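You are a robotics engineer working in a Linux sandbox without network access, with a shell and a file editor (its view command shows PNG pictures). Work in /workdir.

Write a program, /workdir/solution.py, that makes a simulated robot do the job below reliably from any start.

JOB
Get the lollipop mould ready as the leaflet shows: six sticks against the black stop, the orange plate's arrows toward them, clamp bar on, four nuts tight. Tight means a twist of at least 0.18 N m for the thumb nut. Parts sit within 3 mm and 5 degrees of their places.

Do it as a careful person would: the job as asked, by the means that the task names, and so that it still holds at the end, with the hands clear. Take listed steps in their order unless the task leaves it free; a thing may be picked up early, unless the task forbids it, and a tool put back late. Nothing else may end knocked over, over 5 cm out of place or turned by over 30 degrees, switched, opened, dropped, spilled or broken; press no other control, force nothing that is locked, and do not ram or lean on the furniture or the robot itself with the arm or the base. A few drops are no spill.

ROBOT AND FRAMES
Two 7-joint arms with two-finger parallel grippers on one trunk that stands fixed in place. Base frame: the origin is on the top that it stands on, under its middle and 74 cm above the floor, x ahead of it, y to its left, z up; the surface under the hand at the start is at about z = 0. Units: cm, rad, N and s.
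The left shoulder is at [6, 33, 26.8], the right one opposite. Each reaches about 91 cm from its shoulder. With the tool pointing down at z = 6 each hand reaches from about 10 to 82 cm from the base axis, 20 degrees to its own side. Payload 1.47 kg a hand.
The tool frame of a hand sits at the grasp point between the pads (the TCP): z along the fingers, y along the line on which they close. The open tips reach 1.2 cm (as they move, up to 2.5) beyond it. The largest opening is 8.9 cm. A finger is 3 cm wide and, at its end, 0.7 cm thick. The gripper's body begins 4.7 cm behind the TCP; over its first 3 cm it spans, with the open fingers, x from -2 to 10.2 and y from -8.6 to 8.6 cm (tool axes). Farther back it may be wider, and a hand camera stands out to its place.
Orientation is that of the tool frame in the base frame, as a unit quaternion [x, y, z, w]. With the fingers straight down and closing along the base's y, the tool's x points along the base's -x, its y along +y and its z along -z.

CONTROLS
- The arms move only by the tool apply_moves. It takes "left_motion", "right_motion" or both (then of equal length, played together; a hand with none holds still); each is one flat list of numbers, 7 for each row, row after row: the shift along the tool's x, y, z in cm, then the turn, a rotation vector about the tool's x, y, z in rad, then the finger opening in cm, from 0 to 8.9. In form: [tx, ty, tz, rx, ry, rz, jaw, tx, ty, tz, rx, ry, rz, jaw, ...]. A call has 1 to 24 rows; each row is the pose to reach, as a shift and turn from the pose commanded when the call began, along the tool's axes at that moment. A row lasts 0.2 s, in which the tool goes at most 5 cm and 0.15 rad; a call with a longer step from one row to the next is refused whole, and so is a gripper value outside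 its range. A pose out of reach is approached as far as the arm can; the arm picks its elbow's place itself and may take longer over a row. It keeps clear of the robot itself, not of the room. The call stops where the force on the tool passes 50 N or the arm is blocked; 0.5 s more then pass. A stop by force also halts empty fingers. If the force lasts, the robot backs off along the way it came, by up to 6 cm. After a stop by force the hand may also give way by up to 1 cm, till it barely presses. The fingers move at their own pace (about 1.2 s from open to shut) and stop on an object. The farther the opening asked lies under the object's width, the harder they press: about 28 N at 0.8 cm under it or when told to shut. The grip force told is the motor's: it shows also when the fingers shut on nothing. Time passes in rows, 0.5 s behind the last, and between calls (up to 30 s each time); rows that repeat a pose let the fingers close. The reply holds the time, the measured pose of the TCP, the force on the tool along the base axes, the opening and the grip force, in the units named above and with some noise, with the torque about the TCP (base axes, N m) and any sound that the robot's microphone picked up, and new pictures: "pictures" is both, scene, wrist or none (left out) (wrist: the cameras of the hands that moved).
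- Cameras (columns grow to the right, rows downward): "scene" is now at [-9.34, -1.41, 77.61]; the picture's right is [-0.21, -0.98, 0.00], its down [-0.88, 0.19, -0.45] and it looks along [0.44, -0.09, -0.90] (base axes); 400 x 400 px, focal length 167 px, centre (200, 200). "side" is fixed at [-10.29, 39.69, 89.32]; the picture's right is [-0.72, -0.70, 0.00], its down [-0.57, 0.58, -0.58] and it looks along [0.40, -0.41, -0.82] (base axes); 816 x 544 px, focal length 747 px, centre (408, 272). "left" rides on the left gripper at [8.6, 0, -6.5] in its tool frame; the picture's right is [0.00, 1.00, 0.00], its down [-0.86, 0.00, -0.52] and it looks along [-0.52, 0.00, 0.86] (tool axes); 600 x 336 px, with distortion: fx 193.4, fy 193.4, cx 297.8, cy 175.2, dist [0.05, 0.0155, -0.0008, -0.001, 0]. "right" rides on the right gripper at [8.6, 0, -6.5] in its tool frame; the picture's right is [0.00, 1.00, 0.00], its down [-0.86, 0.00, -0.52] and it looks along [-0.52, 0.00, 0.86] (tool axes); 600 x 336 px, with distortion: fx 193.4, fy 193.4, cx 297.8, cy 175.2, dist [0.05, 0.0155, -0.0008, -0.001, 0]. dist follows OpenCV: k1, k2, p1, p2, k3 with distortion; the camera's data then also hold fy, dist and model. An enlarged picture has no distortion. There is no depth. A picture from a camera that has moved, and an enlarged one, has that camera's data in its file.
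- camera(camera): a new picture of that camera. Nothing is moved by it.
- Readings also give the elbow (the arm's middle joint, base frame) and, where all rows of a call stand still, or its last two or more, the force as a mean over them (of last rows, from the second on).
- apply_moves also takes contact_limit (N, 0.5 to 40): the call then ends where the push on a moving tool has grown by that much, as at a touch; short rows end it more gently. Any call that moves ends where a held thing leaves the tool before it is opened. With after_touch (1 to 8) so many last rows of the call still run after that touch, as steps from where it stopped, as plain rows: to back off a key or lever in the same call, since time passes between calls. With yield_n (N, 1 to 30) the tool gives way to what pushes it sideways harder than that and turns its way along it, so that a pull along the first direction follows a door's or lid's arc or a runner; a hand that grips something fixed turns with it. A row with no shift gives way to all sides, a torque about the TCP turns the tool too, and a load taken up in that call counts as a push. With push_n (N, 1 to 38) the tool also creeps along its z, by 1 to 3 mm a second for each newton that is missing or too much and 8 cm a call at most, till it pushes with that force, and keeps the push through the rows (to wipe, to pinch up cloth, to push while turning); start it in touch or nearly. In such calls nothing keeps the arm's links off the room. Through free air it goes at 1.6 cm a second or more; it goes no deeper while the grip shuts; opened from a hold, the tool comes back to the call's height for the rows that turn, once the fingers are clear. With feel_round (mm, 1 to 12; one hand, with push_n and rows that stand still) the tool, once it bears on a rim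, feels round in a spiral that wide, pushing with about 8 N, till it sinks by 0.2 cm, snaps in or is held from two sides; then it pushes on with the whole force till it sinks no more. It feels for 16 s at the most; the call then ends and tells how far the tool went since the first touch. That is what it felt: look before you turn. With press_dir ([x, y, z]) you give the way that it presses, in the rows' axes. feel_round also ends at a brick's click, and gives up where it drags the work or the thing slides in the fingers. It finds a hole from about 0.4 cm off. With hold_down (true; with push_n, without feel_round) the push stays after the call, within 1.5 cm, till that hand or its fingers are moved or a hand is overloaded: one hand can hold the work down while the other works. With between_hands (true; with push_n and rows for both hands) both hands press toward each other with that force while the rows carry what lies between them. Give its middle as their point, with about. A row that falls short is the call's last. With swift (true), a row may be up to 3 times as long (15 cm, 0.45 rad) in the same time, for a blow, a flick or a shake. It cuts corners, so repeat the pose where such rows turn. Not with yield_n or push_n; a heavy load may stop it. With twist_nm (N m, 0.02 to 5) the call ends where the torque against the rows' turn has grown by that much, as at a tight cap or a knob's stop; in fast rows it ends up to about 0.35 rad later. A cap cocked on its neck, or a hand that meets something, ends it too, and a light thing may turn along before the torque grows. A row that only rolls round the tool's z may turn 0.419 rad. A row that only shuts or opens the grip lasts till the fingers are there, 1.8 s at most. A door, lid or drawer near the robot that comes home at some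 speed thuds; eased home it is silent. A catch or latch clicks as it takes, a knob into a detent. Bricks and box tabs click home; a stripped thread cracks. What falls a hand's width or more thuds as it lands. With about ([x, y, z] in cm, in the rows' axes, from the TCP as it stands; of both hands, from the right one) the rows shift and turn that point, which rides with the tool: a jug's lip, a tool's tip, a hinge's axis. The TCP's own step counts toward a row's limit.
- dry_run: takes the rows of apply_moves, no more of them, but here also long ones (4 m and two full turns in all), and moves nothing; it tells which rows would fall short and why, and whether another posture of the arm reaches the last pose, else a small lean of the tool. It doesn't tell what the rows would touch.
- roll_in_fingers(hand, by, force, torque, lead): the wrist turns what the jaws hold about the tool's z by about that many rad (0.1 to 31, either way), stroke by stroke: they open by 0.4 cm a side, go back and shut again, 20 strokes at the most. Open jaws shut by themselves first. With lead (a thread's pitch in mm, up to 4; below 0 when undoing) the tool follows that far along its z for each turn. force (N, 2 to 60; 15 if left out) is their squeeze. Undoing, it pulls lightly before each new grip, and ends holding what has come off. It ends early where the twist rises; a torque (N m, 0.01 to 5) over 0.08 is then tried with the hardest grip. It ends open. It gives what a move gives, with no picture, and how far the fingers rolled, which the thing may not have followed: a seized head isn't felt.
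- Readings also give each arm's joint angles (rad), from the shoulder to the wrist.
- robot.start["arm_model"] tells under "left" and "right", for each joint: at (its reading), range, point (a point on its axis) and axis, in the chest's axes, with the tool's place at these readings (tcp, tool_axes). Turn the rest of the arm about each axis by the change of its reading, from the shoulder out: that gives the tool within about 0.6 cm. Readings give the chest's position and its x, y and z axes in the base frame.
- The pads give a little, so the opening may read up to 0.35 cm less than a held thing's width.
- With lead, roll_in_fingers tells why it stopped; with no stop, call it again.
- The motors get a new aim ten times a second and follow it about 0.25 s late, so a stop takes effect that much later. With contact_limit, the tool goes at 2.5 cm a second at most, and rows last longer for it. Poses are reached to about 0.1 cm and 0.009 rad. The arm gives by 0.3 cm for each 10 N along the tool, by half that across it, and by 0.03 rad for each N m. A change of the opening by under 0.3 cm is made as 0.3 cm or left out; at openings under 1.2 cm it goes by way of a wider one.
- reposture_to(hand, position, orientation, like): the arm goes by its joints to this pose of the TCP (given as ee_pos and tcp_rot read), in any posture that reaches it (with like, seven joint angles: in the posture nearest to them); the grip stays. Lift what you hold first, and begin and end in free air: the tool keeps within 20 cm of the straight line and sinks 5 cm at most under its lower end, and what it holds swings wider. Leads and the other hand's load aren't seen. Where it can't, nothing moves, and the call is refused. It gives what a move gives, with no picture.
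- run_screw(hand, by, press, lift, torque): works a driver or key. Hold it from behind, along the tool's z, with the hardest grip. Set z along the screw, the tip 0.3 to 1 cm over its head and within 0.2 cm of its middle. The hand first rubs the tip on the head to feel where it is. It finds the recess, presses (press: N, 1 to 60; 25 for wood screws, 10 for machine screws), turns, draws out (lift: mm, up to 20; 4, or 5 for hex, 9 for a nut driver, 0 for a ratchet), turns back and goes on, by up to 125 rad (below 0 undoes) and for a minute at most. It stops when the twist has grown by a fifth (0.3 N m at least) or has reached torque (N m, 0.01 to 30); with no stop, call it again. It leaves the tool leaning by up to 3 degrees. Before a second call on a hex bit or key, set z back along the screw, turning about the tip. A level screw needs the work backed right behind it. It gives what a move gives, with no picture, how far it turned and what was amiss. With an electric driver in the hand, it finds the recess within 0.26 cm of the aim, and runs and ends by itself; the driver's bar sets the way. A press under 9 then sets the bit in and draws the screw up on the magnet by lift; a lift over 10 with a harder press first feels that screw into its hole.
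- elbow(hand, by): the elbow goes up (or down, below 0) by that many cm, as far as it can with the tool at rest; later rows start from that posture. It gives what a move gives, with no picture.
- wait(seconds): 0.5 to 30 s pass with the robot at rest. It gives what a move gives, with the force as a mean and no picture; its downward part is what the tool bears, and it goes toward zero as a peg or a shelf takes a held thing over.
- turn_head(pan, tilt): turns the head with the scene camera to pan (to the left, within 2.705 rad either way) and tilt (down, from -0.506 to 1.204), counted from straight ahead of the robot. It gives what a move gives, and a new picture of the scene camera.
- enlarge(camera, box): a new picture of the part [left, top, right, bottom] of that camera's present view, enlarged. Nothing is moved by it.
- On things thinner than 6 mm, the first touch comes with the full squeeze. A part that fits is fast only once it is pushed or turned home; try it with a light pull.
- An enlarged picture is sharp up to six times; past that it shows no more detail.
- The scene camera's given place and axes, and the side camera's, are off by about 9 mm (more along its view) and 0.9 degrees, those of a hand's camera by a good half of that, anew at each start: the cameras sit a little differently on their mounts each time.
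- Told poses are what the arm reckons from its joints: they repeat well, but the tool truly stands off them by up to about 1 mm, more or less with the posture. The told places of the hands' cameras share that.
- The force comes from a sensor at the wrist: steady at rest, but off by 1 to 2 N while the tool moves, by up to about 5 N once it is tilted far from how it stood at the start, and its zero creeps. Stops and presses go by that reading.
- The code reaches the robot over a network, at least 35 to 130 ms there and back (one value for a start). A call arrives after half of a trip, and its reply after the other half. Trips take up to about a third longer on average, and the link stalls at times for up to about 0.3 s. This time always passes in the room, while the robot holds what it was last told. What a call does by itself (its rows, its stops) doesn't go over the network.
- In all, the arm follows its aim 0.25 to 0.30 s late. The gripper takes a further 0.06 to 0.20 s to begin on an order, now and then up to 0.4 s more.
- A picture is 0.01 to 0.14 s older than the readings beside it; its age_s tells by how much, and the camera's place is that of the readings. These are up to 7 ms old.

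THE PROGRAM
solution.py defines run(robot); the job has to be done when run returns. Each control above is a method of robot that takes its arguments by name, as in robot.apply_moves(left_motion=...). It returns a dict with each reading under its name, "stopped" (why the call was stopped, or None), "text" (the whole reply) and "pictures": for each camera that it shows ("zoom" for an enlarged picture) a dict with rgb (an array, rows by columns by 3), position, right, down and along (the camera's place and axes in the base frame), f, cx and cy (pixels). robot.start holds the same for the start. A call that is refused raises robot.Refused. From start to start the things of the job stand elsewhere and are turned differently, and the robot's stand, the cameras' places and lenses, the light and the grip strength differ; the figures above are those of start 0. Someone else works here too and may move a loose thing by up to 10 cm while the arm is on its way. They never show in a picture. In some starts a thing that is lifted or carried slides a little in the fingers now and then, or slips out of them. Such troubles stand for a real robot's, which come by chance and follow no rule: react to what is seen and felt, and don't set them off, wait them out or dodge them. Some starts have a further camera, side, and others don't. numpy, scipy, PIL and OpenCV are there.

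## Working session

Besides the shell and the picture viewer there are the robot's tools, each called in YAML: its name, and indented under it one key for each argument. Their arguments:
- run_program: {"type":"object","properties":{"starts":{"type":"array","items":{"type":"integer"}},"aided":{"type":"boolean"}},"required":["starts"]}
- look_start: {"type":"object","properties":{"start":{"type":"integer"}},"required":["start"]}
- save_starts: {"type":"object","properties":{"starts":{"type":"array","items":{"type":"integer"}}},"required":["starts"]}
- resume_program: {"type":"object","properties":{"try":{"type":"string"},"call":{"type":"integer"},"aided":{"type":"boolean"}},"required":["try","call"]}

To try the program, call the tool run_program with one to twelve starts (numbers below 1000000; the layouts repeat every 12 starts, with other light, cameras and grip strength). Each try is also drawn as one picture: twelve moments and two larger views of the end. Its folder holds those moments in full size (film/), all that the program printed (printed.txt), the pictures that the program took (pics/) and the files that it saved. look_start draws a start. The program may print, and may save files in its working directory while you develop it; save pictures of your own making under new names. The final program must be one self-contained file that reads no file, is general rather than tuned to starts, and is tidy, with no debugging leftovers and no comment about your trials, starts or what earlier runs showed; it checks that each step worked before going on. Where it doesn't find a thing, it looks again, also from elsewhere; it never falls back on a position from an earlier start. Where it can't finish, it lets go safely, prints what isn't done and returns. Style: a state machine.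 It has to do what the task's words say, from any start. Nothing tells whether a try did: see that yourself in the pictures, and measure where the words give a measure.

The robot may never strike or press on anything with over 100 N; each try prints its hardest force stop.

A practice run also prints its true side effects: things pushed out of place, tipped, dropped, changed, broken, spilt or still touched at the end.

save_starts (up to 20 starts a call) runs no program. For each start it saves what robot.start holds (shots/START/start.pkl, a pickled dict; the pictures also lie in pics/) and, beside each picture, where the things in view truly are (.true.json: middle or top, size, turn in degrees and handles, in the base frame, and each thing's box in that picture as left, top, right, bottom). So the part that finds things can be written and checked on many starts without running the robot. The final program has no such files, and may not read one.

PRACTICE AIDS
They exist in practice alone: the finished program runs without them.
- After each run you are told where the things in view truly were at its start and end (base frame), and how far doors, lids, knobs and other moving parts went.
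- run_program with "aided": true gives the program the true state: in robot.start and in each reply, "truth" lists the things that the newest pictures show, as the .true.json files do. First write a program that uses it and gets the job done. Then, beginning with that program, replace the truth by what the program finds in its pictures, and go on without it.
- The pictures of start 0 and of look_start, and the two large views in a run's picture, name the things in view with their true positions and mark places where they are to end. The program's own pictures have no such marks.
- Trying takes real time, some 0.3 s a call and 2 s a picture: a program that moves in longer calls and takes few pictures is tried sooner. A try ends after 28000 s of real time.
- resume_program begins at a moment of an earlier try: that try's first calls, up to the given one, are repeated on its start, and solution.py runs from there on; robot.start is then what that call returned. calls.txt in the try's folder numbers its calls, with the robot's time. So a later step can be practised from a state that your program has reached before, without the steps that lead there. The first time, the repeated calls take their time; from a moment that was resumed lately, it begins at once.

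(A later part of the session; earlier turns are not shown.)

```bash
cd /workdir; cat src/g_job.py; cat dev/hooks.py dev/t_dev.py dev/tr.sh dev/lib.py dev/mk.sh
```

```text
# ----------------------------------------------------------------------------------------- job

# Places (x, y toward the hand's own side, yaw) from which a hand looks over the table.
STATIONS = [(30, 14, 0.3), (30, 42, 0.5), (24, -4, 0), (32, 24, 1.5), (30, -4, -1.4), (32, 50, 1.4)]
# Views of the mould (y on it, yaw, lean, distance) that tell where a camera sits on its hand.
CALIBRATION_VIEWS = [(0, 0, 0.3, 24), (-7, 0.9, 0, 20), (7, 1.8, 0, 20), (0, 2.8, 0.25, 20)]
# Where to try (x, y in the part's frame) if holes and studs miss each other.
RETRY_OFFSETS = [(0, 0), (0, 0), (0, 0.15), (0, -0.15), (0.12, 0), (-0.12, 0)]
TRIES = 7               # For each step.


class Step:
    """One part to put on: where it belongs on the mould, and where it is let go."""

    def __init__(self, name, part, place, yaw=0.0):
        self.name, self.part, self.seat = name, part, flat(place, yaw)
        self.failures = 0


class Job:
    """A state machine: each state is a method that returns the next state."""

    def __init__(self, robot):
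        self.robot = robot
        self.left, self.right = Arm(robot, "left"), Arm(robot, "right")
        self.left.other, self.right.other = self.right, self.left
        self.arm = self.left
        self.todo = [Step(f"stick {n}", STICK, (STOP_FACE + 5, y, 2.0), np.pi / 2)
                     for n, y in enumerate(SLOTS, 1)]
        self.todo += [Step(PLATE.name, PLATE, (3.9, 0, 2.0)), Step(BAR.name, BAR, (-3.9, 0, 2.3))]
        self.todo += [Step(f"nut {n}", NUT, (x, y, STUD_TOP - 0.3))
                      for n, (x, y) in enumerate(STUDS, 1)]
        self.done = []
        self.mould = None       # Its pose.
        self.assembly = MOULD   # Its shape, with all that has been put on.
        self.known = []         # Poses of loose parts of the kind that is needed now.
        self.astray = []        # The pose of a part that has missed its place.
        self.loose = None       # The one of them that is being fetched.
        self.grip = None        # The tool's pose in that part's frame.
        self.holding = False
        self.target = None      # Where the part is to go, in the base frame.

    def run(self):
        state = self.prepare
        while state:
            try:
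                state = state()
            except (Trouble, self.robot.Refused) as trouble:
                if not self.todo or state == self.give_up:
                    break
                print(f"{self.step.name}: {trouble}")
                self.step.failures += 1
                state = self.recover if self.step.failures < TRIES else self.give_up
        print("Not done: " + ", ".join(step.name for step in self.todo) if self.todo
              else "The mould is ready.")

    @property
    def step(self):
        return self.todo[0]

    @property
    def part(self):
        return self.step.part

    def seat(self):
        return level(self.mould @ self.step.seat)

    # States

    def prepare(self):
        """Clears the view with both arms and finds the mould."""
        for arm in (self.right, self.left) if self.right.tool[1, 3] < -25 else (self.left, self.right):
            arm.park()
        self.find_mould()
        return self.find

    def find(self):
        """Finds a loose part for this step and settles the hand and the grip for it."""
        hands = [self.right, self.left] if isinstance(self.part, Strip) else [self.left, self.right]
        wanted = sum(step.part is self.part for step in self.todo) if self.part is NUT else 1
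        for arm in hands:
            if not self.known:
                self.take_turn(arm)
                self.known = self.survey(self.part, wanted)
        if not self.known:
            raise Trouble("no such part is in sight")
        arm, self.grip, index, turn = self.choose_grip(hands)
        self.loose = spun(self.known.pop(index), turn)
        self.take_turn(arm)
        return self.approach

    def approach(self):
        """Goes above the part and looks at it closely."""
        arm, part = self.arm, self.part
        arm.fingers(part.size[0] + part.room + 2 * (part is BAR))
        pick = self.loose @ self.grip
        arm.travel(raised(pick, CRUISE_HEIGHT - pick[2, 3]), [pick])
        views = arm.look_twice(part.corners(self.loose, 1.5))
        fit = best_fit(part, self.loose, part.spread(1.0, 0.4), part.spread(1.3, 1.5, 0.2), views)
        if fit.support < 0.6 or part is PLATE and angle_between(
                PLATE.by_arrows(fit.place, views), fit.place) > 1:
            raise Trouble("it is not where it was seen")
        self.loose = fit.place
        return self.pick

    def pick(self):
        """Takes the part and lifts it."""
        arm, part = self.arm, self.part
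        pick = self.loose @ self.grip
        tips = apply(pick, [(side, 0, fingertip(part.size[0])) for side in (-1.5, 1.5)])
        pick = raised(pick, max(0, 0.08 - tips[:, 2].min()))
        arm.move(raised(pick, 5), raised(pick, part.top - part.tip_height + 0.6),
                 jaw=part.size[0] + part.room)
        if arm.feel(pick, 5, step=0.3):
            if arm.tool[2, 3] > pick[2, 3] + 0.45:
                raise Trouble("the fingers met something on the way down")
            arm.move(raised(arm.aim, 0.1))
        arm.fingers(max(0, part.size[0] - 0.9))
        if not self.has_hold():
            raise Trouble("the fingers did not get hold of it")
        x, _, z = apply(inverse(self.loose @ self.grip), arm.tool[:3, 3])
        self.grip = self.grip @ pose((x, 0, z))
        self.holding = True
        width, length = part.size
        arm.load = [(*apply(inverse(self.grip), (0, y, 0)), width / 2)
                    for y in np.linspace(-1, 1, 5) * (length - width) / 2]
        arm.rise(CARRY_HEIGHT)
        if not self.has_hold():
            raise Trouble("it slipped out of the fingers")
        return self.carry

    def carry(self):
        """Brings the part over its place, and measures that place."""
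        arm, part = self.arm, self.part
        arm.rise(CARRY_HEIGHT)
        seats = [spun(self.seat(), turn) for turn in part.turns]
        q, scores = arm.rate([seat @ self.grip for seat in seats])
        self.target = seats[np.argmax(np.minimum(scores, 0.6) - 0.04 * np.abs(q[:, 6] - arm.q[6]))]
        put = self.target @ self.grip
        aside = self.mould[:3, 0] * 7 * (part is PLATE)
        arm.travel(shifted(put, aside + (0, 0, max(CARRY_HEIGHT - put[2, 3], 3))), [put])
        before = self.mould
        self.track_mould()
        self.target = level(self.mould @ inverse(before) @ self.target)
        if gap(before, self.mould) > 2:
            return self.carry
        if part is NUT:
            self.target[:3, 3] = self.find_stud() - (0, 0, 0.3)
        return self.lower

    def lower(self):
        """Lines the part up and lowers it till it rests."""
        arm, part = self.arm, self.part
        if part is not STICK:
            self.measure_grip()
        offset = (*RETRY_OFFSETS[self.step.failures % len(RETRY_OFFSETS)], 0)
        seat = self.target @ pose(offset if part is not STICK else (0, 0, 0))
        if part is STICK:
            seat = shifted(seat, 0.25 * self.mould[:3, 0])
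        put = seat @ self.grip
        entry = {STICK: 1.3, NUT: 0.9}.get(part, STUD_TOP + 0.7 - self.step.seat[2, 3])
        arm.move(raised(put, arm.aim[2, 3] - put[2, 3]), raised(put, entry))
        arm.feel(raised(put, -0.3), 3.5, step=0.12 if part is NUT else 0.2)
        height = arm.tool[2, 3] - put[2, 3]
        if not self.has_hold():
            raise Trouble("it slipped out of the fingers")
        if height > {STICK: 0.9, NUT: 0.17}.get(part, 0.9):
            raise Trouble(f"it came to rest {10 * height:.0f} mm too high")
        if part is STICK:
            arm.move(raised(arm.aim, 0.08))
            arm.feel(shifted(arm.aim, -0.8 * self.mould[:3, 0]), 2, step=0.06)
        return self.release

    def release(self):
        self.let_go()
        self.arm.rise(CRUISE_HEIGHT)
        return self.inspect

    def inspect(self):
        """Checks that the part sits where it belongs."""
        part = self.part
        views = self.arm.look_twice(part.corners(self.target, 1.5))
        fit = best_fit(part, self.target, part.spread(0.4, 0.3), part.spread(1.2, 1.5, 0.15), views,
                       self.assembly.solid(self.mould))
        if fit.support < 0.5:
            raise Trouble("it is not to be seen in its place")
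        miss = part.corners(fit.place) - part.corners(self.target)
        if np.abs(miss[:, :2]).max() > 0.22 or miss[:, 2].max() > 0.25:
            self.astray = [fit.place]
            raise Trouble("it does not sit right")
        return self.screw if part is NUT else self.next_step

    def screw(self):
        """Turns the nut down its stud and tightens it."""
        arm, sweep = self.choose_sweep()
        self.take_turn(arm)
        driver = Driver(arm, self.target[:3, 3], *sweep)
        driver.run_down()
        driver.tighten()
        arm.rise(CRUISE_HEIGHT)
        self.target[2, 3] = driver.foot[2]
        return self.next_step

    def next_step(self):
        step = self.todo.pop(0)
        self.done.append(step)
        self.assembly = self.assembly.joined(step.part, inverse(self.mould) @ self.target)
        if not self.todo:
            return self.finish
        if self.part is not step.part:
            self.known = []
        return self.find

    def recover(self):
        """Starts the step again from wherever the trouble has left it."""
        if self.holding and self.has_hold():
            return self.carry
        self.let_go()
        self.arm.rise(CRUISE_HEIGHT)
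        self.known, self.astray = self.astray, []
        return self.find if self.mould is not None else self.prepare

    def give_up(self):
        """Sets down what is held where it came from."""
        if self.holding and self.has_hold():
            pick = self.loose @ self.grip
            self.arm.travel(raised(pick, CARRY_HEIGHT - pick[2, 3]), [pick])
            self.arm.feel(raised(pick, -2.5), 4, step=0.3)
        self.let_go()
        return self.finish

    def finish(self):
        self.arm.park()

    # Hands

    def take_turn(self, arm):
        """Makes this the working arm."""
        if arm is not self.arm:
            self.arm.park()
            self.arm = arm
        arm.mould = self.mould
        if not arm.calibrated:
            self.calibrate()

    def has_hold(self):
        return abs(self.arm.width - self.part.size[0]) < 0.3 and self.arm.jaw < self.part.size[0]

    def let_go(self):
        self.arm.fingers(max(self.arm.jaw, self.part.size[0] + (0.55 if self.part is BAR else 0.9)))
        self.holding, self.arm.load = False, []

    def choose_grip(self, hands):
        """The arm, grip, known part and turn of it with which both pick and put are easiest."""
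        part, options = self.part, []
        ways = [(index, turn) for index in range(len(self.known)) for turn in part.turns]
        for arm in hands:
            for grip in part.grips():
                cost = 0.3 * abs(lean_of(grip)) + 0.25 * (arm is not hands[0])
                if options and max(option[0] for option in options) > 0.33 - cost:
                    continue
                put = arm.rate([spun(self.seat(), turn) @ grip for turn in part.turns])[1].max()
                q, picks = arm.rate([spun(self.known[index], turn) @ grip for index, turn in ways])
                scores = np.minimum(picks, min(put, 0.4)) + 0.02 * picks - 0.015 * np.abs(q[:, 6]) - cost
                if min(picks[scores.argmax()], put) > 0.05:
                    options.append((scores.max(), arm, grip, *ways[scores.argmax()]))
        if not options:
            raise Trouble("no hand can take it to its place")
        return max(options, key=lambda option: option[0])[1:]

    def choose_sweep(self):
        """The arm, and the lean, yaws and posture with which it turns this nut down soonest."""
        options = []
        for arm in (self.arm, self.arm.other):
            arm.mould = self.mould
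            for lean in NUT.leans:
                for first, last, posture in Driver.sweeps(arm, self.seat()[:3, 3], lean):
                    seconds = 40 * (2.6 / (first - last) + (2.7 if lean else 1)) + 40 * (arm is not self.arm)
                    options.append((seconds, arm, (lean, first, last, posture)))
                if options and min(option[0] for option in options) < 130:
                    break
        if not options:
            raise Trouble("no hand has room to turn it")
        return min(options, key=lambda option: option[0])[1:]

    # Eyes

    def survey(self, part, wanted):
        """Looks over the table, from one station after another, till enough parts are found."""
        arm, found = self.arm, []
        if not self.holding:
            arm.fingers(WIDE_OPEN)
        first = 1 if isinstance(part, Strip) else 0
        for x, y, yaw in STATIONS[first:] + STATIONS[:first]:
            views = []
            for back in (0, 6):
                arm.travel(arm.first_good([downward((x - back + out, arm.sign * (y - back), 27),
                                                    arm.sign * (yaw + turn), 0.4)
                                           for out in (0, 5) for turn in (0, 0.5, -0.5)]))
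                views.append(arm.look())
            for fit in sightings(views, part):
                place = PLATE.by_arrows(fit.place, views) if part is PLATE else fit.place
                taken = [self.mould @ step.seat for step in self.done if step.part is part]
                if all(gap(place, other) > 1.5 for other in found + taken):
                    found.append(place)
            if len(found) >= wanted:
                break
        return found

    def find_mould(self):
        mould, self.arm.mould = self.survey(MOULD, 1), None
        if not mould:
            raise Trouble("the mould is not in sight")
        self.mould = self.arm.mould = flat((*mould[0][:2, 3], 0), yaw_of(mould[0]))

    def calibrate(self):
        """Finds where the camera really sits on the hand, from several views of the mould."""
        arm, fits = self.arm, []
        arm.fingers(WIDE_OPEN)
        for y, yaw, lean, distance in CALIBRATION_VIEWS:
            arm.travel(arm.first_good([
                arm.camera_at(apply(self.mould, (0, arm.sign * y + aside, 2)), distance + more,
                              yaw_of(self.mould) + arm.sign * (yaw + turn), lean)
                for more in (0, 4) for aside in (0, -5, 5) for turn in (0, 0.3, -0.3)]))
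            view = arm.look(MOULD.corners(self.mould, 1.5))
            fit = Fit(self.assembly, self.mould, (1.6, 1.6, 1.3, 0.015, 0.015, 0.05), [view])
            if fit.support > 0.6:
                fits.append(fit)
                arm.mount, self.mould, error = true_mount(fits, arm.told_mount)
        if len(fits) < 3 or error > 0.0015:
            arm.mount = arm.told_mount
            self.find_mould()
            raise Trouble("the views of the mould do not agree")
        arm.calibrated = True

    def track_mould(self):
        """Measures the mould anew from where the hand is; looks for it if it is not there."""
        arm = self.arm
        hidden = [self.part.hull(arm.tool @ inverse(self.grip))] if self.holding else []
        fit = best_fit(self.assembly, level(self.mould), (0.3, 0.3, 0.15, 0.002, 0.002, 0.015),
                       (1.8, 1.8, 0.2, 0.002, 0.002, 0.1),
                       [arm.look(MOULD.corners(self.mould, 1))], hidden)
        if fit.support < 0.5:
            self.find_mould()
            raise Trouble("the mould was not where it had been")
        self.mould = arm.mould = fit.place

    def find_stud(self):
        """The top of the stud under the held nut, measured from two sides."""
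        arm, top = self.arm, raised(self.target, 0.3)
        here = level(arm.tool @ inverse(self.grip))
        views = []
        for turns in (), (1.0, -1.0, 0.6, -0.6, 0):
            if turns:
                arm.travel(arm.first_good([spun(here, turn) @ self.grip for turn in turns]))
            views.append(arm.look(apply(top, [(x, y, 0) for x in (-1, 1) for y in (-1, 1)])))
        fit = Fit(STUD, top, (0.25, 0.25, 0.05, 0, 0, 0), views, [NUT.hull(here)])
        if fit.support < 0.4:
            raise Trouble("the stud cannot be made out")
        self.target = flat(self.target[:3, 3], yaw_of(arm.tool @ inverse(self.grip)))
        return fit.place[:3, 3]

    def measure_grip(self):
        """Measures how the part lies in the fingers."""
        arm, part = self.arm, self.part
        guess = arm.tool @ inverse(self.grip)
        near_end = [point for point in part.corners(guess, 0.5)
                    if apply(inverse(arm.tool), point)[0] > -7]
        fit = best_fit(part, guess, np.minimum(part.spread(0.5, 0.01), (0.2, 0.5, 1, 0, 0, 0.01)),
                       np.minimum(part.spread(1.5, 0.5, 0.15), (0.3, 1.5, 1, 1, 0, 0.02)),
                       [arm.look(near_end)])
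        if not self.has_hold() or fit.support < 0.45:
            raise Trouble("it cannot be made out in the fingers")
        self.grip = inverse(fit.place) @ arm.tool


def run(robot):
    Job(robot).run()


# ======== development hooks ========
import pickle, time, os, traceback
np.set_printoptions(precision=2, suppress=True, linewidth=200)
VIEWS=[]; NOW={'t':0,'truth':None,'tag':''}
def note(*a): print('   #',*a,file=NOW['spy'].f,flush=True)
def ps(T): return f"{np.round(T[:3,3],2).tolist()} y{np.degrees(yaw_of(T)):.1f} p{T[2,1]:.3f} r{T[2,0]:.3f}"
class Spy:
    def __init__(s,r): s.r=r; s.start=r.start; s.Refused=r.Refused; s.f=open('trace.txt','w'); s.n=0; NOW['truth']=r.start.get('truth'); NOW['spy']=s
    def __getattr__(s,k):
        def call(**kw):
            t=time.time()
            try: rep=getattr(s.r,k)(**kw)
            except s.r.Refused as e:
                print('REFUSED',k,str(e)[:200],file=s.f,flush=True); raise
            s.n+=1
            if 'time' in rep: NOW['t']=rep['time']
            if rep.get('truth'): NOW['truth']=rep['truth']
            h=kw.get('hand') or ('left' if 'left_motion' in kw else 'right' if 'right_motion' in kw else None)
            o=f"{s.n} {NOW['t']:.1f} {k[:5]} "
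            if k=='dry_run': o+=rep['text'].replace('\n',' ')[:200]
            elif h:
                T=pose(rep[h+'_ee_pos'],Rotation.from_quat(rep[h+'_tcp_rot']).as_rotvec())
                o+=f"{h[0].upper()}{len(kw.get(h+'_motion',[]))//7} {rep[h+'_ee_pos']} y{np.degrees(yaw_of(T)):.1f} l{lean_of(T):.2f} w{rep[h+'_grip_width']} g{rep[h+'_grip_force']} F{rep[h+'_contact_force']} T{rep[h+'_wrist_torque']} q{np.round(rep[h+'_joint angles'],1).tolist()} ".replace(', ',',')+rep['text'].split('head pan')[-1].partition('\n')[2].replace('\n',' ')[:200]
            elif k=='wait': return rep
            elif k=='enlarge': o+=f"{kw['box']} view{len(VIEWS)}"
            print(o,file=s.f,flush=True)
            return rep
        return call
_look=Arm.look
def look(self,*a,**k):
    v=_look(self,*a,**k)
    VIEWS.append(dict(tag=NOW['tag'],side=self.side,t=NOW['t'],truth=NOW['truth'],rgb=v.rgb,f=v.focal,centre=v.centre,tool=v.tool.copy(),mount=v.mount.copy(),told=self.told_mount,opening=v.opening,fits=[])); v.index=len(VIEWS)-1
    return v
Arm.look=look
_fit=Fit.__init__
def fit_init(self,shape,guess,spread,views,hidden_by=()):
    _fit(self,shape,guess,spread,views,hidden_by)
    name=getattr(shape,'name','stud' if shape is STUD else 'assembly')
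    if not NOW['tag'].endswith('survey'): note('fit',name,[v.index for v in views],f'sup {self.support:.2f}',ps(self.place),'d',np.round(self.change*(10,10,10,1e3,1e3,1e3),1).tolist())
    for v in views: VIEWS[v.index]['fits'].append(dict(name=name,guess=guess,place=self.place,spread=spread,support=self.support,hidden=list(hidden_by),shape=(shape.edges,shape.rods,shape.boxes) if name=='assembly' else None,views=[w.index for w in views]))
Fit.__init__=fit_init
def dump(): pickle.dump(VIEWS,open('views.pkl','wb'))
def truth_near(frame,place,part):
    key={STICK:'lollipop stick',PLATE:'top plate',BAR:'clamp bar',NUT:'thumb nut'}[part]
    T=[t for t in NOW['truth'] or [] if key in t['name']]
    if not T: return None
    t=min(T,key=lambda t:np.linalg.norm(t['centre']-place[:3,3]))
    return apply(inverse(frame),np.array(t['centre'])-(0,0,part.middle)).round(2).tolist(),t['yaw']
def save(J,name):
    d=dict(state=name,arm=J.arm.side,todo=len(J.todo),job={k:getattr(J,k) for k in 'mould known loose grip holding target'.split()},
      assembly=(J.assembly.edges,J.assembly.rods,J.assembly.boxes),start={k:J.robot.start[k] for k in('arm_model','chest position')},
      arms={a.side:{k:(getattr(a,k) if k!='lens' else a.lens) for k in 'jaw resting mould load lens told_mount mount calibrated'.split()} for a in(J.left,J.right)})
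    pickle.dump(d,open(f"state_{NOW['spy'].n}.pkl",'wb'))
def restore(robot,path):
    d=pickle.load(open(path,'rb')); st=dict(robot.start); st.update(d['start']); st['pictures']={s:d['arms'][s]['lens'] for s in d['arms']}
    spy=Spy(robot); spy.start=st; spy.n=int(path.split('_')[-1][:-4])
    if 'left_ee_pos' not in st: st.update({k:v for k,v in robot.wait(seconds=0.5).items() if k!='pictures'}); spy.n+=1
    J=Job(spy)
    for k,v in d['job'].items(): setattr(J,k,v)
    for a in(J.left,J.right):
        for k,v in d['arms'][a.side].items(): setattr(a,k,v)
    J.arm=getattr(J,d['arm']); J.done,J.todo=J.todo[:-d['todo']],J.todo[-d['todo']:]
    J.assembly=Shape([d['assembly'][0]],*d['assembly'][1:]); J.prepare=getattr(J,d['state'])
    return J
RESUME=None
def _wrap(name):
    f=getattr(Job,name)
    def g(self,*a,**k):
        NOW['tag']=(self.step.name if self.todo else '')+':'+name
        print('==',NOW['tag'],f"t={NOW['t']:.0f} call={NOW['spy'].n}",file=NOW['spy'].f,flush=True)
        if name in('find','screw','carry'): save(self,name)
        try: r=f(self,*a,**k)
        except Trouble as e: note('TROUBLE',name,e); raise
        if name=='survey': note('found',[ps(p) for p in r])
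        if name=='calibrate': d=inverse(self.arm.told_mount)@self.arm.mount; note('mount',d[:3,3],turn_of(d)*1e3,ps(self.mould))
        if name=='measure_grip': note('part in tool',ps(inverse(self.grip)),'true',truth_near(self.arm.tool,self.arm.tool@inverse(self.grip),self.part))
        if name=='track_mould' and self.holding: note('grip',inverse(self.grip)[:3,3].round(2).tolist(),'true',truth_near(self.arm.tool,self.arm.tool@inverse(self.grip),self.part))
        if name=='approach': note('true',truth_near(self.loose,self.loose,self.part))
        if name=='inspect': note('true',truth_near(self.target,self.target,self.part))
        if name=='choose_sweep': note('sweep',r[0].side,np.round(r[1][:3],2))
        if name=='next_step' and STOP_AFTER and self.done[-1].name==STOP_AFTER: return None
        return r
    g.__name__=name
    setattr(Job,name,g)
STOP_AFTER=None
for _n in 'prepare find approach pick carry lower release inspect screw next_step recover give_up finish survey calibrate track_mould find_stud measure_grip choose_sweep'.split(): _wrap(_n)
def run(robot):
    t0=time.time()
    try: (restore(robot,RESUME) if RESUME else Job(Spy(robot))).run()
    except Exception: traceback.print_exc()
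    finally: dump()
    print(f"sim {NOW['t']:.0f}s real {time.time()-t0:.0f}s")
TRIES=3
#!/bin/bash
# tr.sh run from-pattern nlines
sed -n "/$2/,\$p" /workdir/runs/$1/trace.txt | grep -v "dry_r every\|enlar" | sed 's/ q\[[^]]*\]//; s/stopped in row \([0-9]*\) ([a-z]* hand):/STOP\1/; s/the force on the tool changed.*/force/; s/; the commanded.*//; s/ apply / /; s/ p-\?0.000 r-\?0.000//' | cut -c1-${4:-170} | head -${3:-40}
import sys,pickle,glob,time,os
sys.path[:0]=['/workdir/dev']
exec(''.join(open(f).read() for f in sorted(glob.glob('/workdir/src/[a-z]_*.py'))))
from mont import mont
np.set_printoptions(precision=3,suppress=True,linewidth=200)
def load(run):
    out=[]
    for d in pickle.load(open(f'/workdir/runs/{run}/views.pkl','rb')):
        v=View(dict(rgb=d['rgb'],f=d['f'],cx=d['centre'][0]+.5,cy=d['centre'][1]+.5),d['tool'],d['mount'],d['opening'])
        v.d=d; v.tag=d['tag']; v.side=d['side']; v.index=len(out); out.append(v)
    return out
def tpose(t,z=0): return flat(t['centre'][:2]+[z],np.radians(t['yaw']+90))
def draw(v,items,scale=1.0,hidden=()):
    im=cv2.resize(v.rgb,None,fx=scale,fy=scale,interpolation=cv2.INTER_CUBIC)
    for sh,pl in items:
        rows=sh.outline(apply(inverse(pl),v.camera[:3,3]));P=apply(pl,rows[:,:3]);P=P[v.shows(P,sh.solid(pl)+list(hidden))]
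        for u in v.project(P): cv2.circle(im,tuple(np.round(((u+0.5)*scale-0.5)*8).astype(int).tolist()),6,(255,0,0),-1,cv2.LINE_AA,3)
    return im
#!/bin/bash
cd /workdir; cat src/[a-z]_*.py > dev/main.py
if [ -n "$1" ]; then cat dev/main.py dev/hooks.py dev/$1.py > solution.py; else cp dev/main.py solution.py; fi
python3 -m py_compile solution.py; wc -l dev/main.py; date
```

```bash
cd /workdir; dev/tr.sh 014_start24 'nut 1:carry' 150 190
```

```text
== nut 1:carry t=465 call=409
411 466.6 L4 [22.85,4.36,9.3] y118.5 l-0.00 w2.57 g21.7 F[0.0,0.5,-0.3] T[-0.08,0.0,0.03] 
== nut 1:track_mould t=467 call=411
   # fit assembly [89] sup 0.85 [18.56, -8.38, -0.09] y-1.6 p0.002 r0.002 d [-0.4, 2.8, -0.6, 1.7, -1.7, -1.8]
   # fit assembly [89] sup 0.85 [18.56, -8.38, -0.09] y-1.6 p0.002 r0.002 d [-0.4, 2.8, -0.6, 1.7, -1.7, -1.9]
   # grip [0.02, -0.0, 2.75] true ([0.09, 0.18, 2.66], -51.0)
== nut 1:find_stud t=468 call=413
416 470.2 L8 [23.05,4.43,9.31] y175.8 l-0.00 w2.57 g21.0 F[-0.4,0.3,0.1] T[-0.04,-0.03,0.01] 
   # fit stud [90, 91] sup 0.54 [22.85, 4.61, 3.85] y28.4 d [0.2, -0.0, 0.1, 0.0, -0.0, 0.0]
== nut 1:lower t=471 call=418
== nut 1:measure_grip t=471 call=418
   # fit nut [92] sup 0.89 [23.19, 4.5, 6.57] y85.7 p0.000 r-0.004 d [-0.4, 0.4, 0.1, 0.0, 0.0, 0.0]
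   # fit nut [92] sup 0.99 [23.25, 4.49, 6.63] y85.7 p-0.001 r-0.004 d [-0.5, -0.2, 0.7, -1.0, 0.0, -0.0]
   # part in tool [0.04, 0.05, 2.69] y90.0 p0.001 r0.000 true ([-0.01, 0.14, 2.66], 6.0)
420 472.4 L2 [22.77,4.68,7.19] y175.8 l-0.00 w2.57 g21.4 F[-0.5,0.5,-0.1] T[-0.06,-0.05,0.02] 
421 474.8 L10 [22.79,4.62,6.25] y175.6 l0.00 w2.51 g21.2 F[0.1,-1.3,-2.2] T[-0.02,-0.03,0.0] STOP9 force
== nut 1:release t=475 call=421
422 476.0 L1 [22.81,4.66,6.27] y175.6 l0.00 w3.43 g0.2 F[-0.2,0.0,0.4] T[0.01,-0.02,0.02] 
423 476.9 L2 [22.82,4.63,12.07] y175.8 l-0.00 w3.43 g0.1 F[-0.3,0.2,0.7] T[-0.03,-0.02,0.01] 
== nut 1:inspect t=477 call=423
426 479.8 L2 [22.5,-0.26,12.03] y175.8 l-0.00 w3.43 g0.0 F[-0.3,0.2,0.5] T[-0.01,-0.03,0.02] 
   # fit nut [93, 94] sup 0.91 [22.94, 4.71, 3.58] y85.7 d [1.1, -0.9, 0.4, 0.0, 0.0, -0.0]
   # fit nut [93, 94] sup 0.86 [22.93, 4.7, 3.58] y85.7 p0.007 r-0.009 d [1.0, -0.8, 0.4, 6.8, 9.5, 0.0]
   # true ([-0.01, 0.05, 0.1], 10.0)
== nut 1:screw t=481 call=428
== nut 1:choose_sweep t=481 call=428
   # sweep left [ 0.   -2.79 -7.68]
429 482.4 L1 [22.49,-0.26,12.03] y175.8 l-0.00 w3.83 g0.0 F[-0.2,0.4,0.2] T[-0.04,-0.02,0.02] 
431 486.8 L15 [22.82,4.66,9.83] y-69.8 l-0.00 w3.83 g0.1 F[-0.2,0.3,0.3] T[-0.03,-0.01,0.03] 
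432 487.6 L1 [22.83,4.68,7.94] y-69.8 l0.00 w3.83 g0.1 F[-0.2,0.2,0.5] T[-0.03,-0.01,0.02] 
433 489.4 L6 [22.83,4.6,6.32] y-69.8 l0.00 w3.83 g0.0 F[-0.5,0.4,0.3] T[-0.06,-0.04,0.03] 
435 490.7 L1 [22.83,4.61,6.31] y-69.8 l0.00 w3.53 g0.1 F[-0.2,0.4,0.6] T[-0.05,-0.01,0.03] 
436 491.9 L1 [22.83,4.61,6.31] y-69.8 l0.00 w2.51 g19.5 F[-0.3,0.5,0.5] T[-0.09,-0.01,0.03] 
437 495.5 L13 [22.84,4.63,6.23] y10.2 l-0.00 w2.51 g19.5 F[0.3,0.0,0.6] T[-0.01,0.0,0.0] 
438 496.7 L1 [22.84,4.63,6.23] y10.2 l-0.00 w3.43 g0.0 F[-0.3,0.4,0.5] T[-0.04,-0.02,0.02] 
439 499.9 L13 [22.85,4.66,6.26] y-69.6 l-0.00 w3.43 g0.0 F[0.0,0.6,0.3] T[-0.08,0.02,0.02] 
440 501.3 L1 [22.81,4.64,6.25] y-70.2 l-0.00 w2.57 g19.2 F[-1.2,0.2,0.5] T[-0.05,0.01,0.0] 
441 505.4 L13 [22.78,4.59,6.14] y10.1 l-0.00 w2.51 g23.4 F[0.1,0.4,0.3] T[-0.07,0.0,-0.01] 
442 506.6 L1 [22.78,4.59,6.14] y10.1 l-0.00 w3.53 g0.0 F[0.0,0.5,0.3] T[-0.06,0.03,0.02] 
443 509.8 L13 [22.82,4.63,6.16] y-70.0 l-0.00 w3.53 g0.0 F[0.0,0.5,0.4] T[-0.06,0.02,0.02] 
444 510.9 L1 [22.81,4.61,6.16] y-70.0 l-0.00 w2.61 g20.4 F[-1.1,0.1,0.6] T[-0.08,0.02,0.02] 
445 514.5 L13 [22.8,4.61,6.08] y9.6 l0.00 w2.61 g19.9 F[0.1,0.6,0.5] T[-0.07,0.01,0.02] 
446 515.7 L1 [22.8,4.61,6.08] y9.6 l0.00 w3.46 g0.2 F[0.1,0.6,0.2] T[-0.08,0.04,0.02] 
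447 518.9 L13 [22.83,4.63,6.08] y-69.6 l0.00 w3.46 g0.1 F[0.2,0.5,0.4] T[-0.05,0.04,0.02] 
448 520.1 L1 [22.8,4.63,6.08] y-69.8 l0.00 w2.57 g21.3 F[-1.0,0.2,0.6] T[-0.08,0.05,0.04] 
449 523.2 L13 [22.8,4.6,5.99] y10.2 l0.00 w2.57 g21.0 F[-0.1,0.3,0.5] T[-0.06,0.07,0.03] 
450 524.2 L1 [22.8,4.59,5.99] y10.2 l0.00 w3.43 g0.3 F[0.1,0.5,0.3] T[-0.07,0.03,0.01] 
451 527.4 L13 [22.83,4.63,5.99] y-69.8 l-0.00 w3.43 g0.1 F[-0.1,0.6,0.6] T[-0.07,0.02,0.03] 
452 528.6 L1 [22.82,4.62,5.99] y-69.8 l-0.00 w2.51 g20.9 F[-0.8,-0.1,0.7] T[-0.06,0.07,0.01] 
453 532.2 L13 [22.8,4.6,5.91] y10.1 l0.00 w2.51 g21.2 F[0.2,0.7,0.4] T[-0.06,0.03,0.03] 
454 533.2 L1 [22.8,4.59,5.91] y10.2 l0.00 w3.43 g0.1 F[0.0,0.6,0.6] T[-0.08,0.02,0.02] 
455 536.4 L13 [22.86,4.66,5.92] y-70.0 l-0.00 w3.43 g0.0 F[-0.1,0.5,0.4] T[-0.06,0.0,0.02] 
456 537.5 L1 [22.86,4.55,5.94] y-70.0 l-0.00 w2.61 g20.2 F[-0.5,0.4,0.5] T[-0.1,0.0,0.03] 
457 540.7 L13 [22.86,4.6,5.82] y10.0 l0.00 w2.61 g19.6 F[-0.2,0.6,0.5] T[-0.06,-0.03,0.04] 
458 541.9 L1 [22.86,4.6,5.82] y9.9 l0.00 w3.46 g0.2 F[-0.1,0.6,0.4] T[-0.08,0.01,0.02] 
459 545.1 L13 [22.79,4.6,5.83] y-69.6 l0.00 w3.46 g0.1 F[0.0,0.4,0.3] T[-0.04,0.04,0.02] 
460 546.5 L1 [22.81,4.61,5.84] y-69.8 l0.00 w2.57 g20.8 F[-1.0,-0.2,0.7] T[-0.05,0.02,0.0] 
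461 550.0 L13 [22.82,4.6,5.75] y9.8 l0.00 w2.57 g20.8 F[0.1,1.1,0.6] T[-0.08,0.01,-0.01] 
462 551.0 L1 [22.83,4.6,5.76] y9.8 l0.00 w3.43 g0.0 F[0.0,0.7,0.4] T[-0.09,0.03,0.01] 
463 554.2 L13 [22.78,4.63,5.77] y-69.6 l-0.00 w3.43 g0.0 F[0.1,0.4,0.4] T[-0.04,0.05,0.02] 
464 555.4 L1 [22.82,4.62,5.77] y-69.8 l-0.00 w2.51 g21.3 F[-0.9,0.5,0.6] T[-0.07,0.02,0.0] 
465 558.4 L13 [22.8,4.59,5.69] y62.3 l0.00 w2.48 g21.4 F[-0.5,-0.1,0.5] T[-0.05,-0.02,-0.05] STOP13 the torque grew by the amount asked
466 561.3 L6 [22.8,4.59,5.68] y48.7 l-0.00 w2.51 g20.7 F[-0.6,1.0,0.5] T[-0.11,0.0,0.27] 
467 562.5 L1 [22.8,4.59,5.68] y48.2 l0.00 w3.53 g0.0 F[-0.2,0.9,0.6] T[-0.12,0.0,0.01] 
468 563.6 L2 [22.85,4.64,12.0] y48.2 l0.00 w3.53 g0.1 F[0.0,0.7,-0.1] T[-0.08,0.02,0.0] 
== nut 1:next_step t=564 call=468
== nut 2:find t=564 call=468
== nut 2:approach t=564 call=468
469 565.1 L1 [22.84,4.67,12.04] y48.2 l0.00 w3.83 g0.1 F[-0.1,0.7,0.2] T[-0.1,0.01,0.01] 
470 566.8 repos L0 [35.37,-1.9,11.93] y120.2 l0.00 w3.83 g0.0 F[-0.3,1.0,0.5] T[-0.13,-0.01,0.02] 
473 568.9 L2 [31.11,-4.33,12.0] y120.1 l0.00 w3.83 g0.0 F[-0.2,0.5,0.6] T[-0.07,0.0,0.02] 
   # fit nut [95, 96] sup 1.00 [35.42, -1.87, -0.08] y30.0 d [-0.0, -0.3, -1.3, 0.0, -0.0, 0.0]
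   # true ([-0.17, -0.05, 0.13], -116.0)
== nut 2:pick t=570 call=475
476 571.2 L3 [35.48,-1.87,4.65] y120.0 l-0.00 w3.83 g0.1 F[-0.1,0.7,0.8] T[-0.1,0.01,0.02] 
477 573.2 L7 [35.44,-1.85,2.73] y120.0 l-0.00 w3.83 g0.0 F[0.0,0.8,0.5] T[-0.11,0.02,0.02] 
478 574.6 L1 [35.45,-1.85,2.73] y120.0 l-0.00 w2.57 g20.1 F[0.1,0.8,0.6] T[-0.1,0.02,0.02] 
479 575.6 L2 [35.46,-1.86,8.71] y120.0 l-0.00 w2.57 g20.5 F[-0.5,0.7,-0.1] T[-0.1,-0.05,0.02] 
== nut 2:carry t=576 call=479
481 577.9 L8 [14.39,-21.31,9.35] y103.5 l-0.00 w2.57 g20.4 F[0.2,0.4,0.2] T[-0.04,0.04,0.03] 
== nut 2:track_mould t=578 call=481
   # fit assembly [97] sup 0.86 [18.68, -8.33, -0.07] y-1.6 p0.001 r-0.000 d [1.2, 0.5, 0.3, 0.7, 0.3, 1.6]
   # fit assembly [97] sup 0.86 [18.68, -8.33, -0.07] y-1.6 p0.001 r-0.000 d [1.2, 0.5, 0.3, 0.8, 0.2, 1.6]
   # grip [0.01, -0.0, 2.81] true ([-0.02, 0.13, 2.67], -131.0)
== nut 2:find_stud t=579 call=483
486 581.5 L8 [14.46,-21.27,9.4] y160.5 l-0.01 w2.57 g20.2 F[0.2,0.8,-0.1] T[-0.11,0.06,0.02] 
   # fit stud [98, 99] sup 0.40 [14.42, -21.34, 3.87] y13.4 d [-0.1, -0.1, 0.4, -0.0, 0.0, -0.0]
   # TROUBLE find_stud the stud cannot be made out
   # TROUBLE carry the stud cannot be made out
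== nut 2:recover t=582 call=488
== nut 2:carry t=582 call=488
490 583.5 L1 [14.48,-21.31,9.39] y163.4 l-0.00 w2.57 g19.9 F[0.2,0.5,-0.1] T[-0.07,0.05,0.02] 
== nut 2:track_mould t=584 call=490
   # fit assembly [100] sup 0.84 [18.66, -8.31, -0.07] y-1.6 d [-0.2, 0.2, -0.0, 0.1, -0.3, -0.7]
   # fit assembly [100] sup 0.84 [18.66, -8.31, -0.07] y-1.6 d [-0.2, 0.2, -0.0, 0.1, -0.3, -0.7]
   # grip [0.01, -0.0, 2.81] true ([-0.09, 0.13, 2.71], -72.0)
== nut 2:find_stud t=584 call=492
495 587.2 L8 [14.6,-21.19,9.33] y-139.3 l0.00 w2.57 g20.1 F[-0.1,0.6,0.1] T[-0.07,0.02,0.02] 
   # fit stud [101, 102] sup 0.53 [14.52, -21.27, 3.93] y73.4 d [0.5, -1.1, 1.0, -0.0, -0.0, 0.0]
== nut 2:lower t=588 call=497
== nut 2:measure_grip t=588 call=497
   # fit nut [103] sup 0.77 [14.67, -21.1, 6.52] y130.6 p-0.002 r0.002 d [-0.5, 1.3, 0.1, 0.0, 0.0, -0.0]
   # fit nut [103] sup 0.93 [14.76, -21.04, 6.61] y130.6 p-0.005 r0.002 d [-0.6, 0.2, 1.0, -2.9, -0.0, 0.0]
   # part in tool [-0.01, 0.06, 2.71] y90.0 p0.003 r-0.000 true ([-0.17, 0.01, 2.68], -14.0)
499 589.4 L2 [14.49,-21.14,7.27] y-139.4 l0.00 w2.57 g19.5 F[0.1,0.7,0.0] T[-0.08,0.04,0.02] 
500 591.7 L11 [14.47,-21.22,6.61] y-139.4 l0.00 w2.57 g20.2 F[0.0,0.8,0.9] T[-0.09,0.03,0.03] STOP9 force
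   # TROUBLE lower it came to rest 3 mm too high
== nut 2:recover t=592 call=500
== nut 2:carry t=592 call=500
501 592.5 L1 [14.41,-21.17,8.58] y-139.4 l-0.00 w2.57 g19.9 F[-0.1,0.4,-0.1] T[-0.04,0.02,0.02] 
503 593.4 L1 [14.39,-21.23,9.25] y-136.9 l-0.01 w2.57 g20.4 F[0.3,0.4,0.0] T[-0.05,0.07,0.01] 
== nut 2:track_mould t=593 call=503
   # fit assembly [104] sup 0.88 [18.72, -8.31, -0.02] y-1.8 p-0.001 r0.002 d [0.5, 0.0, 0.5, -0.8, -2.5, -3.3]
   # fit assembly [104] sup 0.88 [18.72, -8.31, -0.02] y-1.8 p-0.001 r0.002 d [0.5, 0.0, 0.5, -0.7, -2.5, -3.4]
   # grip [-0.01, 0.06, 2.71] true ([-0.15, 0.03, 2.69], -12.0)
== nut 2:find_stud t=594 call=505
507 595.6 L1 [14.3,-21.17,11.96] y-136.7 l-0.01 w2.57 g20.1 F[0.3,0.3,0.1] T[-0.01,0.07,0.03] 
508 599.1 repos L0 [23.6,5.56,24.78] y105.5 l-0.01 w2.57 g20.2 F[-0.2,0.4,0.1] T[-0.04,-0.01,0.02] 
509 602.6 repos L0 [14.44,-21.2,12.03] y-79.6 l-0.00 w2.57 g20.7 F[-0.2,0.7,-0.2] T[-0.09,0.01,0.02] 
510 603.4 L1 [14.38,-21.09,9.27] y-79.6 l-0.00 w2.57 g19.9 F[0.1,0.5,-0.1] T[-0.06,0.06,0.02] 
   # fit stud [105, 106] sup 0.46 [14.47, -21.29, 3.87] y133.2 d [-0.6, -0.4, -0.1, -0.0, 0.0, -0.0]
== nut 2:lower t=604 call=512
== nut 2:measure_grip t=604 call=512
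   # fit nut [107] sup 1.00 [14.56, -20.88, 6.45] y-169.5 p0.000 r-0.002 d [0.0, -0.0, -0.0, -0.0, -0.0, 0.0]
   # part in tool [-0.01, 0.06, 2.71] y90.0 p0.003 r-0.000 true ([-0.12, -0.02, 2.72], 46.0)
514 605.5 L2 [14.38,-21.44,7.16] y-79.4 l-0.00 w2.57 g19.9 F[-0.2,0.4,-0.1] T[-0.05,-0.01,0.02] 
515 608.0 L11 [14.39,-21.43,6.29] y-79.4 l-0.00 w2.57 g19.9 F[-0.3,-0.4,-2.1] T[-0.08,-0.01,0.02] STOP10 force
== nut 2:release t=608 call=515
516 609.0 L1 [14.41,-21.43,6.38] y-79.4 l-0.00 w3.37 g0.0 F[0.0,0.5,0.3] T[-0.05,0.02,0.02] 
517 610.0 L2 [14.48,-21.37,12.07] y-79.4 l-0.00 w3.37 g0.0 F[-0.1,0.3,-0.1] T[-0.03,0.01,0.01] 
== nut 2:inspect t=610 call=517
520 612.1 L2 [19.39,-20.49,12.03] y-79.4 l-0.00 w3.37 g0.1 F[-0.1,0.6,0.3] T[-0.08,0.01,0.02] 
   # fit nut [108, 109] sup 0.70 [14.47, -21.29, 3.56] y-169.5 d [-0.1, -0.1, -0.2, 0.0, 0.0, -0.0]
   # fit nut [108, 109] sup 0.77 [14.5, -21.31, 3.56] y-169.5 p0.020 r-0.017 d [-0.3, 0.2, -0.1, 20.5, 16.8, -0.0]
   # true ([0.09, 0.09, 0.08], 46.0)
== nut 2:screw t=613 call=522
== nut 2:choose_sweep t=613 call=522
   # sweep left [ 0.   -3.14 -6.28]
523 614.3 L1 [19.37,-20.5,12.02] y-79.4 l-0.00 w3.76 g0.0 F[-0.3,0.6,0.3] T[-0.08,-0.02,0.01] 
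524 618.2 repos L0 [23.64,5.55,24.83] y121.7 l-0.01 w3.76 g0.0 F[-0.2,0.4,0.4] T[-0.06,-0.02,0.02] 
525 622.1 repos L0 [14.51,-21.31,12.03] y-90.1 l-0.00 w3.76 g0.0 F[0.1,0.3,0.7] T[-0.03,0.04,0.01] 
526 622.9 L1 [14.5,-21.33,9.84] y-90.1 l0.00 w3.76 g0.1 F[0.1,0.1,0.8] T[0.0,0.04,0.02] 
527 623.7 L1 [14.43,-21.26,7.92] y-90.1 l-0.00 w3.76 g0.0 F[0.2,0.5,0.4] T[-0.07,0.05,0.02] 
528 625.5 L6 [14.44,-21.27,6.36] y-90.1 l-0.00 w3.76 g0.1 F[0.1,0.5,0.7] T[-0.05,0.04,0.01] 
530 626.9 L1 [14.43,-21.26,6.36] y-90.2 l-0.00 w3.46 g0.1 F[0.1,0.6,0.5] T[-0.07,0.04,0.02] 
531 628.0 L1 [14.36,-21.25,6.34] y-90.2 l-0.00 w2.51 g20.1 F[-1.5,0.6,0.7] T[-0.05,0.05,0.01] 
532 630.7 L8 [14.36,-21.49,6.27] y89.8 l0.01 w2.51 g20.1 F[-0.1,-4.4,0.5] T[-0.25,0.12,0.04] 
533 632.1 L1 [14.36,-21.48,6.27] y89.6 l0.01 w3.53 g0.0 F[0.0,0.6,0.6] T[-0.07,0.03,0.02] 
534 634.3 L8 [14.42,-21.34,6.26] y-89.4 l-0.00 w3.53 g0.0 F[-0.2,0.5,0.5] T[-0.05,0.0,0.03] 
535 635.7 L1 [14.36,-21.33,6.26] y-89.5 l-0.00 w2.51 g18.8 F[-2.4,0.7,0.6] T[-0.02,0.08,0.04] 
```

```bash
cd /workdir; dev/tr.sh 014_start24 '^535 ' 150 150 | awk 'NR>45' | cut -c1-150 | head -90
```

```text
580 720.8 L8 [14.38,-21.26,5.7] y-103.1 l-0.00 w2.51 g23.7 F[-1.0,2.3,0.4] T[-0.11,0.06,-0.05] STOP3 the torque grew by the amount asked
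581 723.6 L6 [14.38,-21.31,5.68] y-114.2 l-0.00 w2.51 g23.7 F[0.0,0.9,0.4] T[-0.07,0.04,-0.09] STOP6 the torque grew by the amount asked
582 724.8 L6 [14.38,-21.31,5.67] y-117.6 l-0.00 w2.57 g23.8 F[0.6,0.1,0.3] T[-0.12,0.06,-0.02] STOP3 the torque grew by the amount asked
583 725.8 L6 [14.37,-21.32,5.67] y-118.2 l-0.00 w2.57 g23.8 F[0.0,0.5,0.3] T[-0.13,-0.01,0.01] STOP2 the torque grew by the amount asked
584 726.7 L6 [14.37,-21.32,5.67] y-118.7 l-0.00 w2.57 g24.1 F[0.1,0.6,0.2] T[-0.1,0.03,0.03] STOP2 the torque grew by the amount asked
585 727.6 L6 [14.37,-21.32,5.66] y-119.3 l-0.00 w2.57 g24.4 F[0.0,1.0,0.2] T[-0.13,0.01,-0.03] STOP2 the torque grew by the amount asked
586 729.8 L6 [14.41,-21.3,5.64] y-133.3 l-0.00 w2.57 g24.2 F[0.1,1.6,0.9] T[-0.12,0.01,0.08] 
587 731.7 L6 [14.41,-21.32,5.64] y-146.6 l0.00 w2.51 g23.7 F[1.1,0.0,0.4] T[-0.15,0.01,-0.06] STOP6 the torque grew by the amount asked
588 732.8 L6 [14.4,-21.32,5.64] y-148.8 l0.00 w2.57 g24.1 F[0.6,-0.5,0.2] T[-0.21,0.02,0.02] STOP3 the torque grew by the amount asked
589 733.8 L6 [14.4,-21.33,5.63] y-149.9 l0.00 w2.57 g23.9 F[-0.1,1.6,1.5] T[-0.1,0.05,-0.01] STOP3 the torque grew by the amount asked
590 735.9 L6 [14.43,-21.34,5.63] y-163.9 l0.00 w2.57 g23.5 F[0.7,-0.7,0.4] T[-0.02,0.07,0.13] 
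591 737.7 L6 [14.47,-21.34,5.6] y-175.6 l0.00 w2.51 g23.9 F[0.5,0.1,0.7] T[-0.07,0.04,-0.12] STOP6 the torque grew by the amount asked
592 740.3 L6 [14.4,-21.37,5.58] y170.6 l0.00 w2.61 g24.2 F[0.1,-0.1,0.2] T[0.03,0.03,0.11] 
593 742.1 L6 [14.5,-21.43,5.61] y156.5 l0.01 w2.51 g23.9 F[-0.3,-2.7,0.2] T[-0.09,0.04,0.17] 
594 743.2 L6 [14.44,-21.4,5.58] y153.6 l0.01 w2.51 g23.5 F[0.4,0.7,0.7] T[-0.12,0.07,-0.09] STOP3 the torque grew by the amount asked
595 745.8 L6 [14.4,-21.4,5.57] y139.8 l0.01 w2.61 g23.6 F[0.1,0.5,0.6] T[-0.07,0.06,0.19] 
596 747.5 L6 [14.39,-21.41,5.56] y125.4 l0.01 w2.51 g23.5 F[0.2,0.7,0.7] T[-0.05,0.05,0.16] 
597 748.6 L6 [14.39,-21.41,5.56] y122.6 l0.01 w2.51 g23.1 F[0.5,0.7,0.4] T[-0.14,0.13,-0.08] STOP3 the torque grew by the amount asked
598 751.2 L6 [14.37,-21.44,5.55] y109.0 l0.01 w2.61 g23.9 F[0.2,0.5,0.3] T[-0.08,0.08,0.18] 
599 753.0 L6 [14.35,-21.39,5.55] y94.8 l0.01 w2.51 g23.1 F[-0.4,0.6,0.4] T[-0.06,0.03,0.16] 
600 754.1 L1 [14.35,-21.39,5.54] y94.3 l0.01 w3.53 g0.0 F[0.1,0.6,0.3] T[-0.07,0.04,0.03] 
601 756.3 L8 [14.57,-21.23,5.55] y-89.8 l-0.01 w3.53 g0.1 F[0.2,0.4,0.5] T[-0.04,0.06,0.03] 
602 757.1 L1 [14.5,-21.3,5.74] y-89.5 l-0.00 w3.53 g0.0 F[0.1,0.5,0.4] T[-0.06,0.04,0.02] 
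603 758.3 L1 [14.37,-21.3,5.73] y-89.5 l-0.00 w2.51 g19.4 F[-2.8,1.3,0.8] T[-0.08,0.09,0.03] 
604 759.2 L6 [14.37,-21.29,5.71] y-90.1 l-0.00 w2.51 g19.9 F[-0.7,0.5,0.0] T[-0.06,0.15,0.05] STOP2 the torque grew by the amount asked
605 760.0 L6 [14.37,-21.29,5.7] y-90.1 l-0.00 w2.51 g20.0 F[-0.7,0.5,0.3] T[-0.08,0.0,-0.04] STOP2 the torque grew by the amount asked
606 762.2 L6 [14.38,-21.23,5.65] y-104.4 l0.00 w2.61 g20.0 F[0.7,3.0,0.3] T[-0.01,0.09,0.11] 
607 764.3 L6 [14.4,-21.28,5.66] y-118.2 l-0.00 w2.51 g18.6 F[0.4,1.0,0.3] T[-0.12,-0.04,-0.01] STOP6 the torque grew by the amount asked
608 765.3 L6 [14.4,-21.29,5.66] y-120.3 l-0.00 w2.51 g19.3 F[0.4,0.3,0.3] T[-0.04,0.1,-0.02] STOP3 the torque grew by the amount asked
609 766.3 L6 [14.39,-21.31,5.65] y-121.2 l-0.00 w2.51 g20.0 F[0.4,-1.2,0.4] T[-0.12,0.03,0.03] STOP3 the torque grew by the amount asked
610 767.2 L6 [14.39,-21.31,5.65] y-122.3 l-0.00 w2.57 g19.8 F[0.3,0.4,0.4] T[-0.06,0.09,0.0] STOP2 the torque grew by the amount asked
611 769.4 L6 [14.44,-21.28,5.63] y-136.3 l-0.00 w2.61 g20.2 F[1.6,-0.2,0.3] T[-0.08,0.03,0.13] 
612 771.4 L6 [14.43,-21.32,5.64] y-149.3 l-0.00 w2.51 g19.2 F[0.9,-0.2,0.4] T[-0.11,-0.01,-0.08] STOP6 the torque grew by the amount asked
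613 773.5 L6 [14.49,-21.31,5.61] y-163.1 l-0.00 w2.61 g20.3 F[1.7,-0.8,0.4] T[-0.03,0.04,0.15] 
614 775.3 L6 [14.45,-21.34,5.62] y-177.2 l-0.00 w2.51 g19.0 F[2.0,-3.0,0.3] T[-0.07,0.05,0.18] 
   # TROUBLE screw the nut does not get tight
== nut 2:give_up t=775 call=614
615 776.9 L1 [14.44,-21.34,5.61] y-177.2 l-0.00 w3.43 g0.1 F[-0.1,0.6,0.3] T[-0.08,0.02,0.02] 
== nut 2:finish t=777 call=615
616 778.1 L2 [14.48,-21.26,12.0] y-177.7 l-0.01 w3.43 g0.0 F[0.0,0.5,0.3] T[-0.06,0.03,0.03] 
617 781.1 repos L0 [38.5,29.45,24.81] y-158.7 l-0.01 w3.43 g0.0 F[-0.1,0.5,0.2] T[-0.06,0.0,0.03] 
618 784.5 repos L0 [38.05,65.12,16.17] y-162.5 l0.05 w3.43 g0.0 F[0.3,0.4,0.2] T[-0.04,0.06,0.02] 
```

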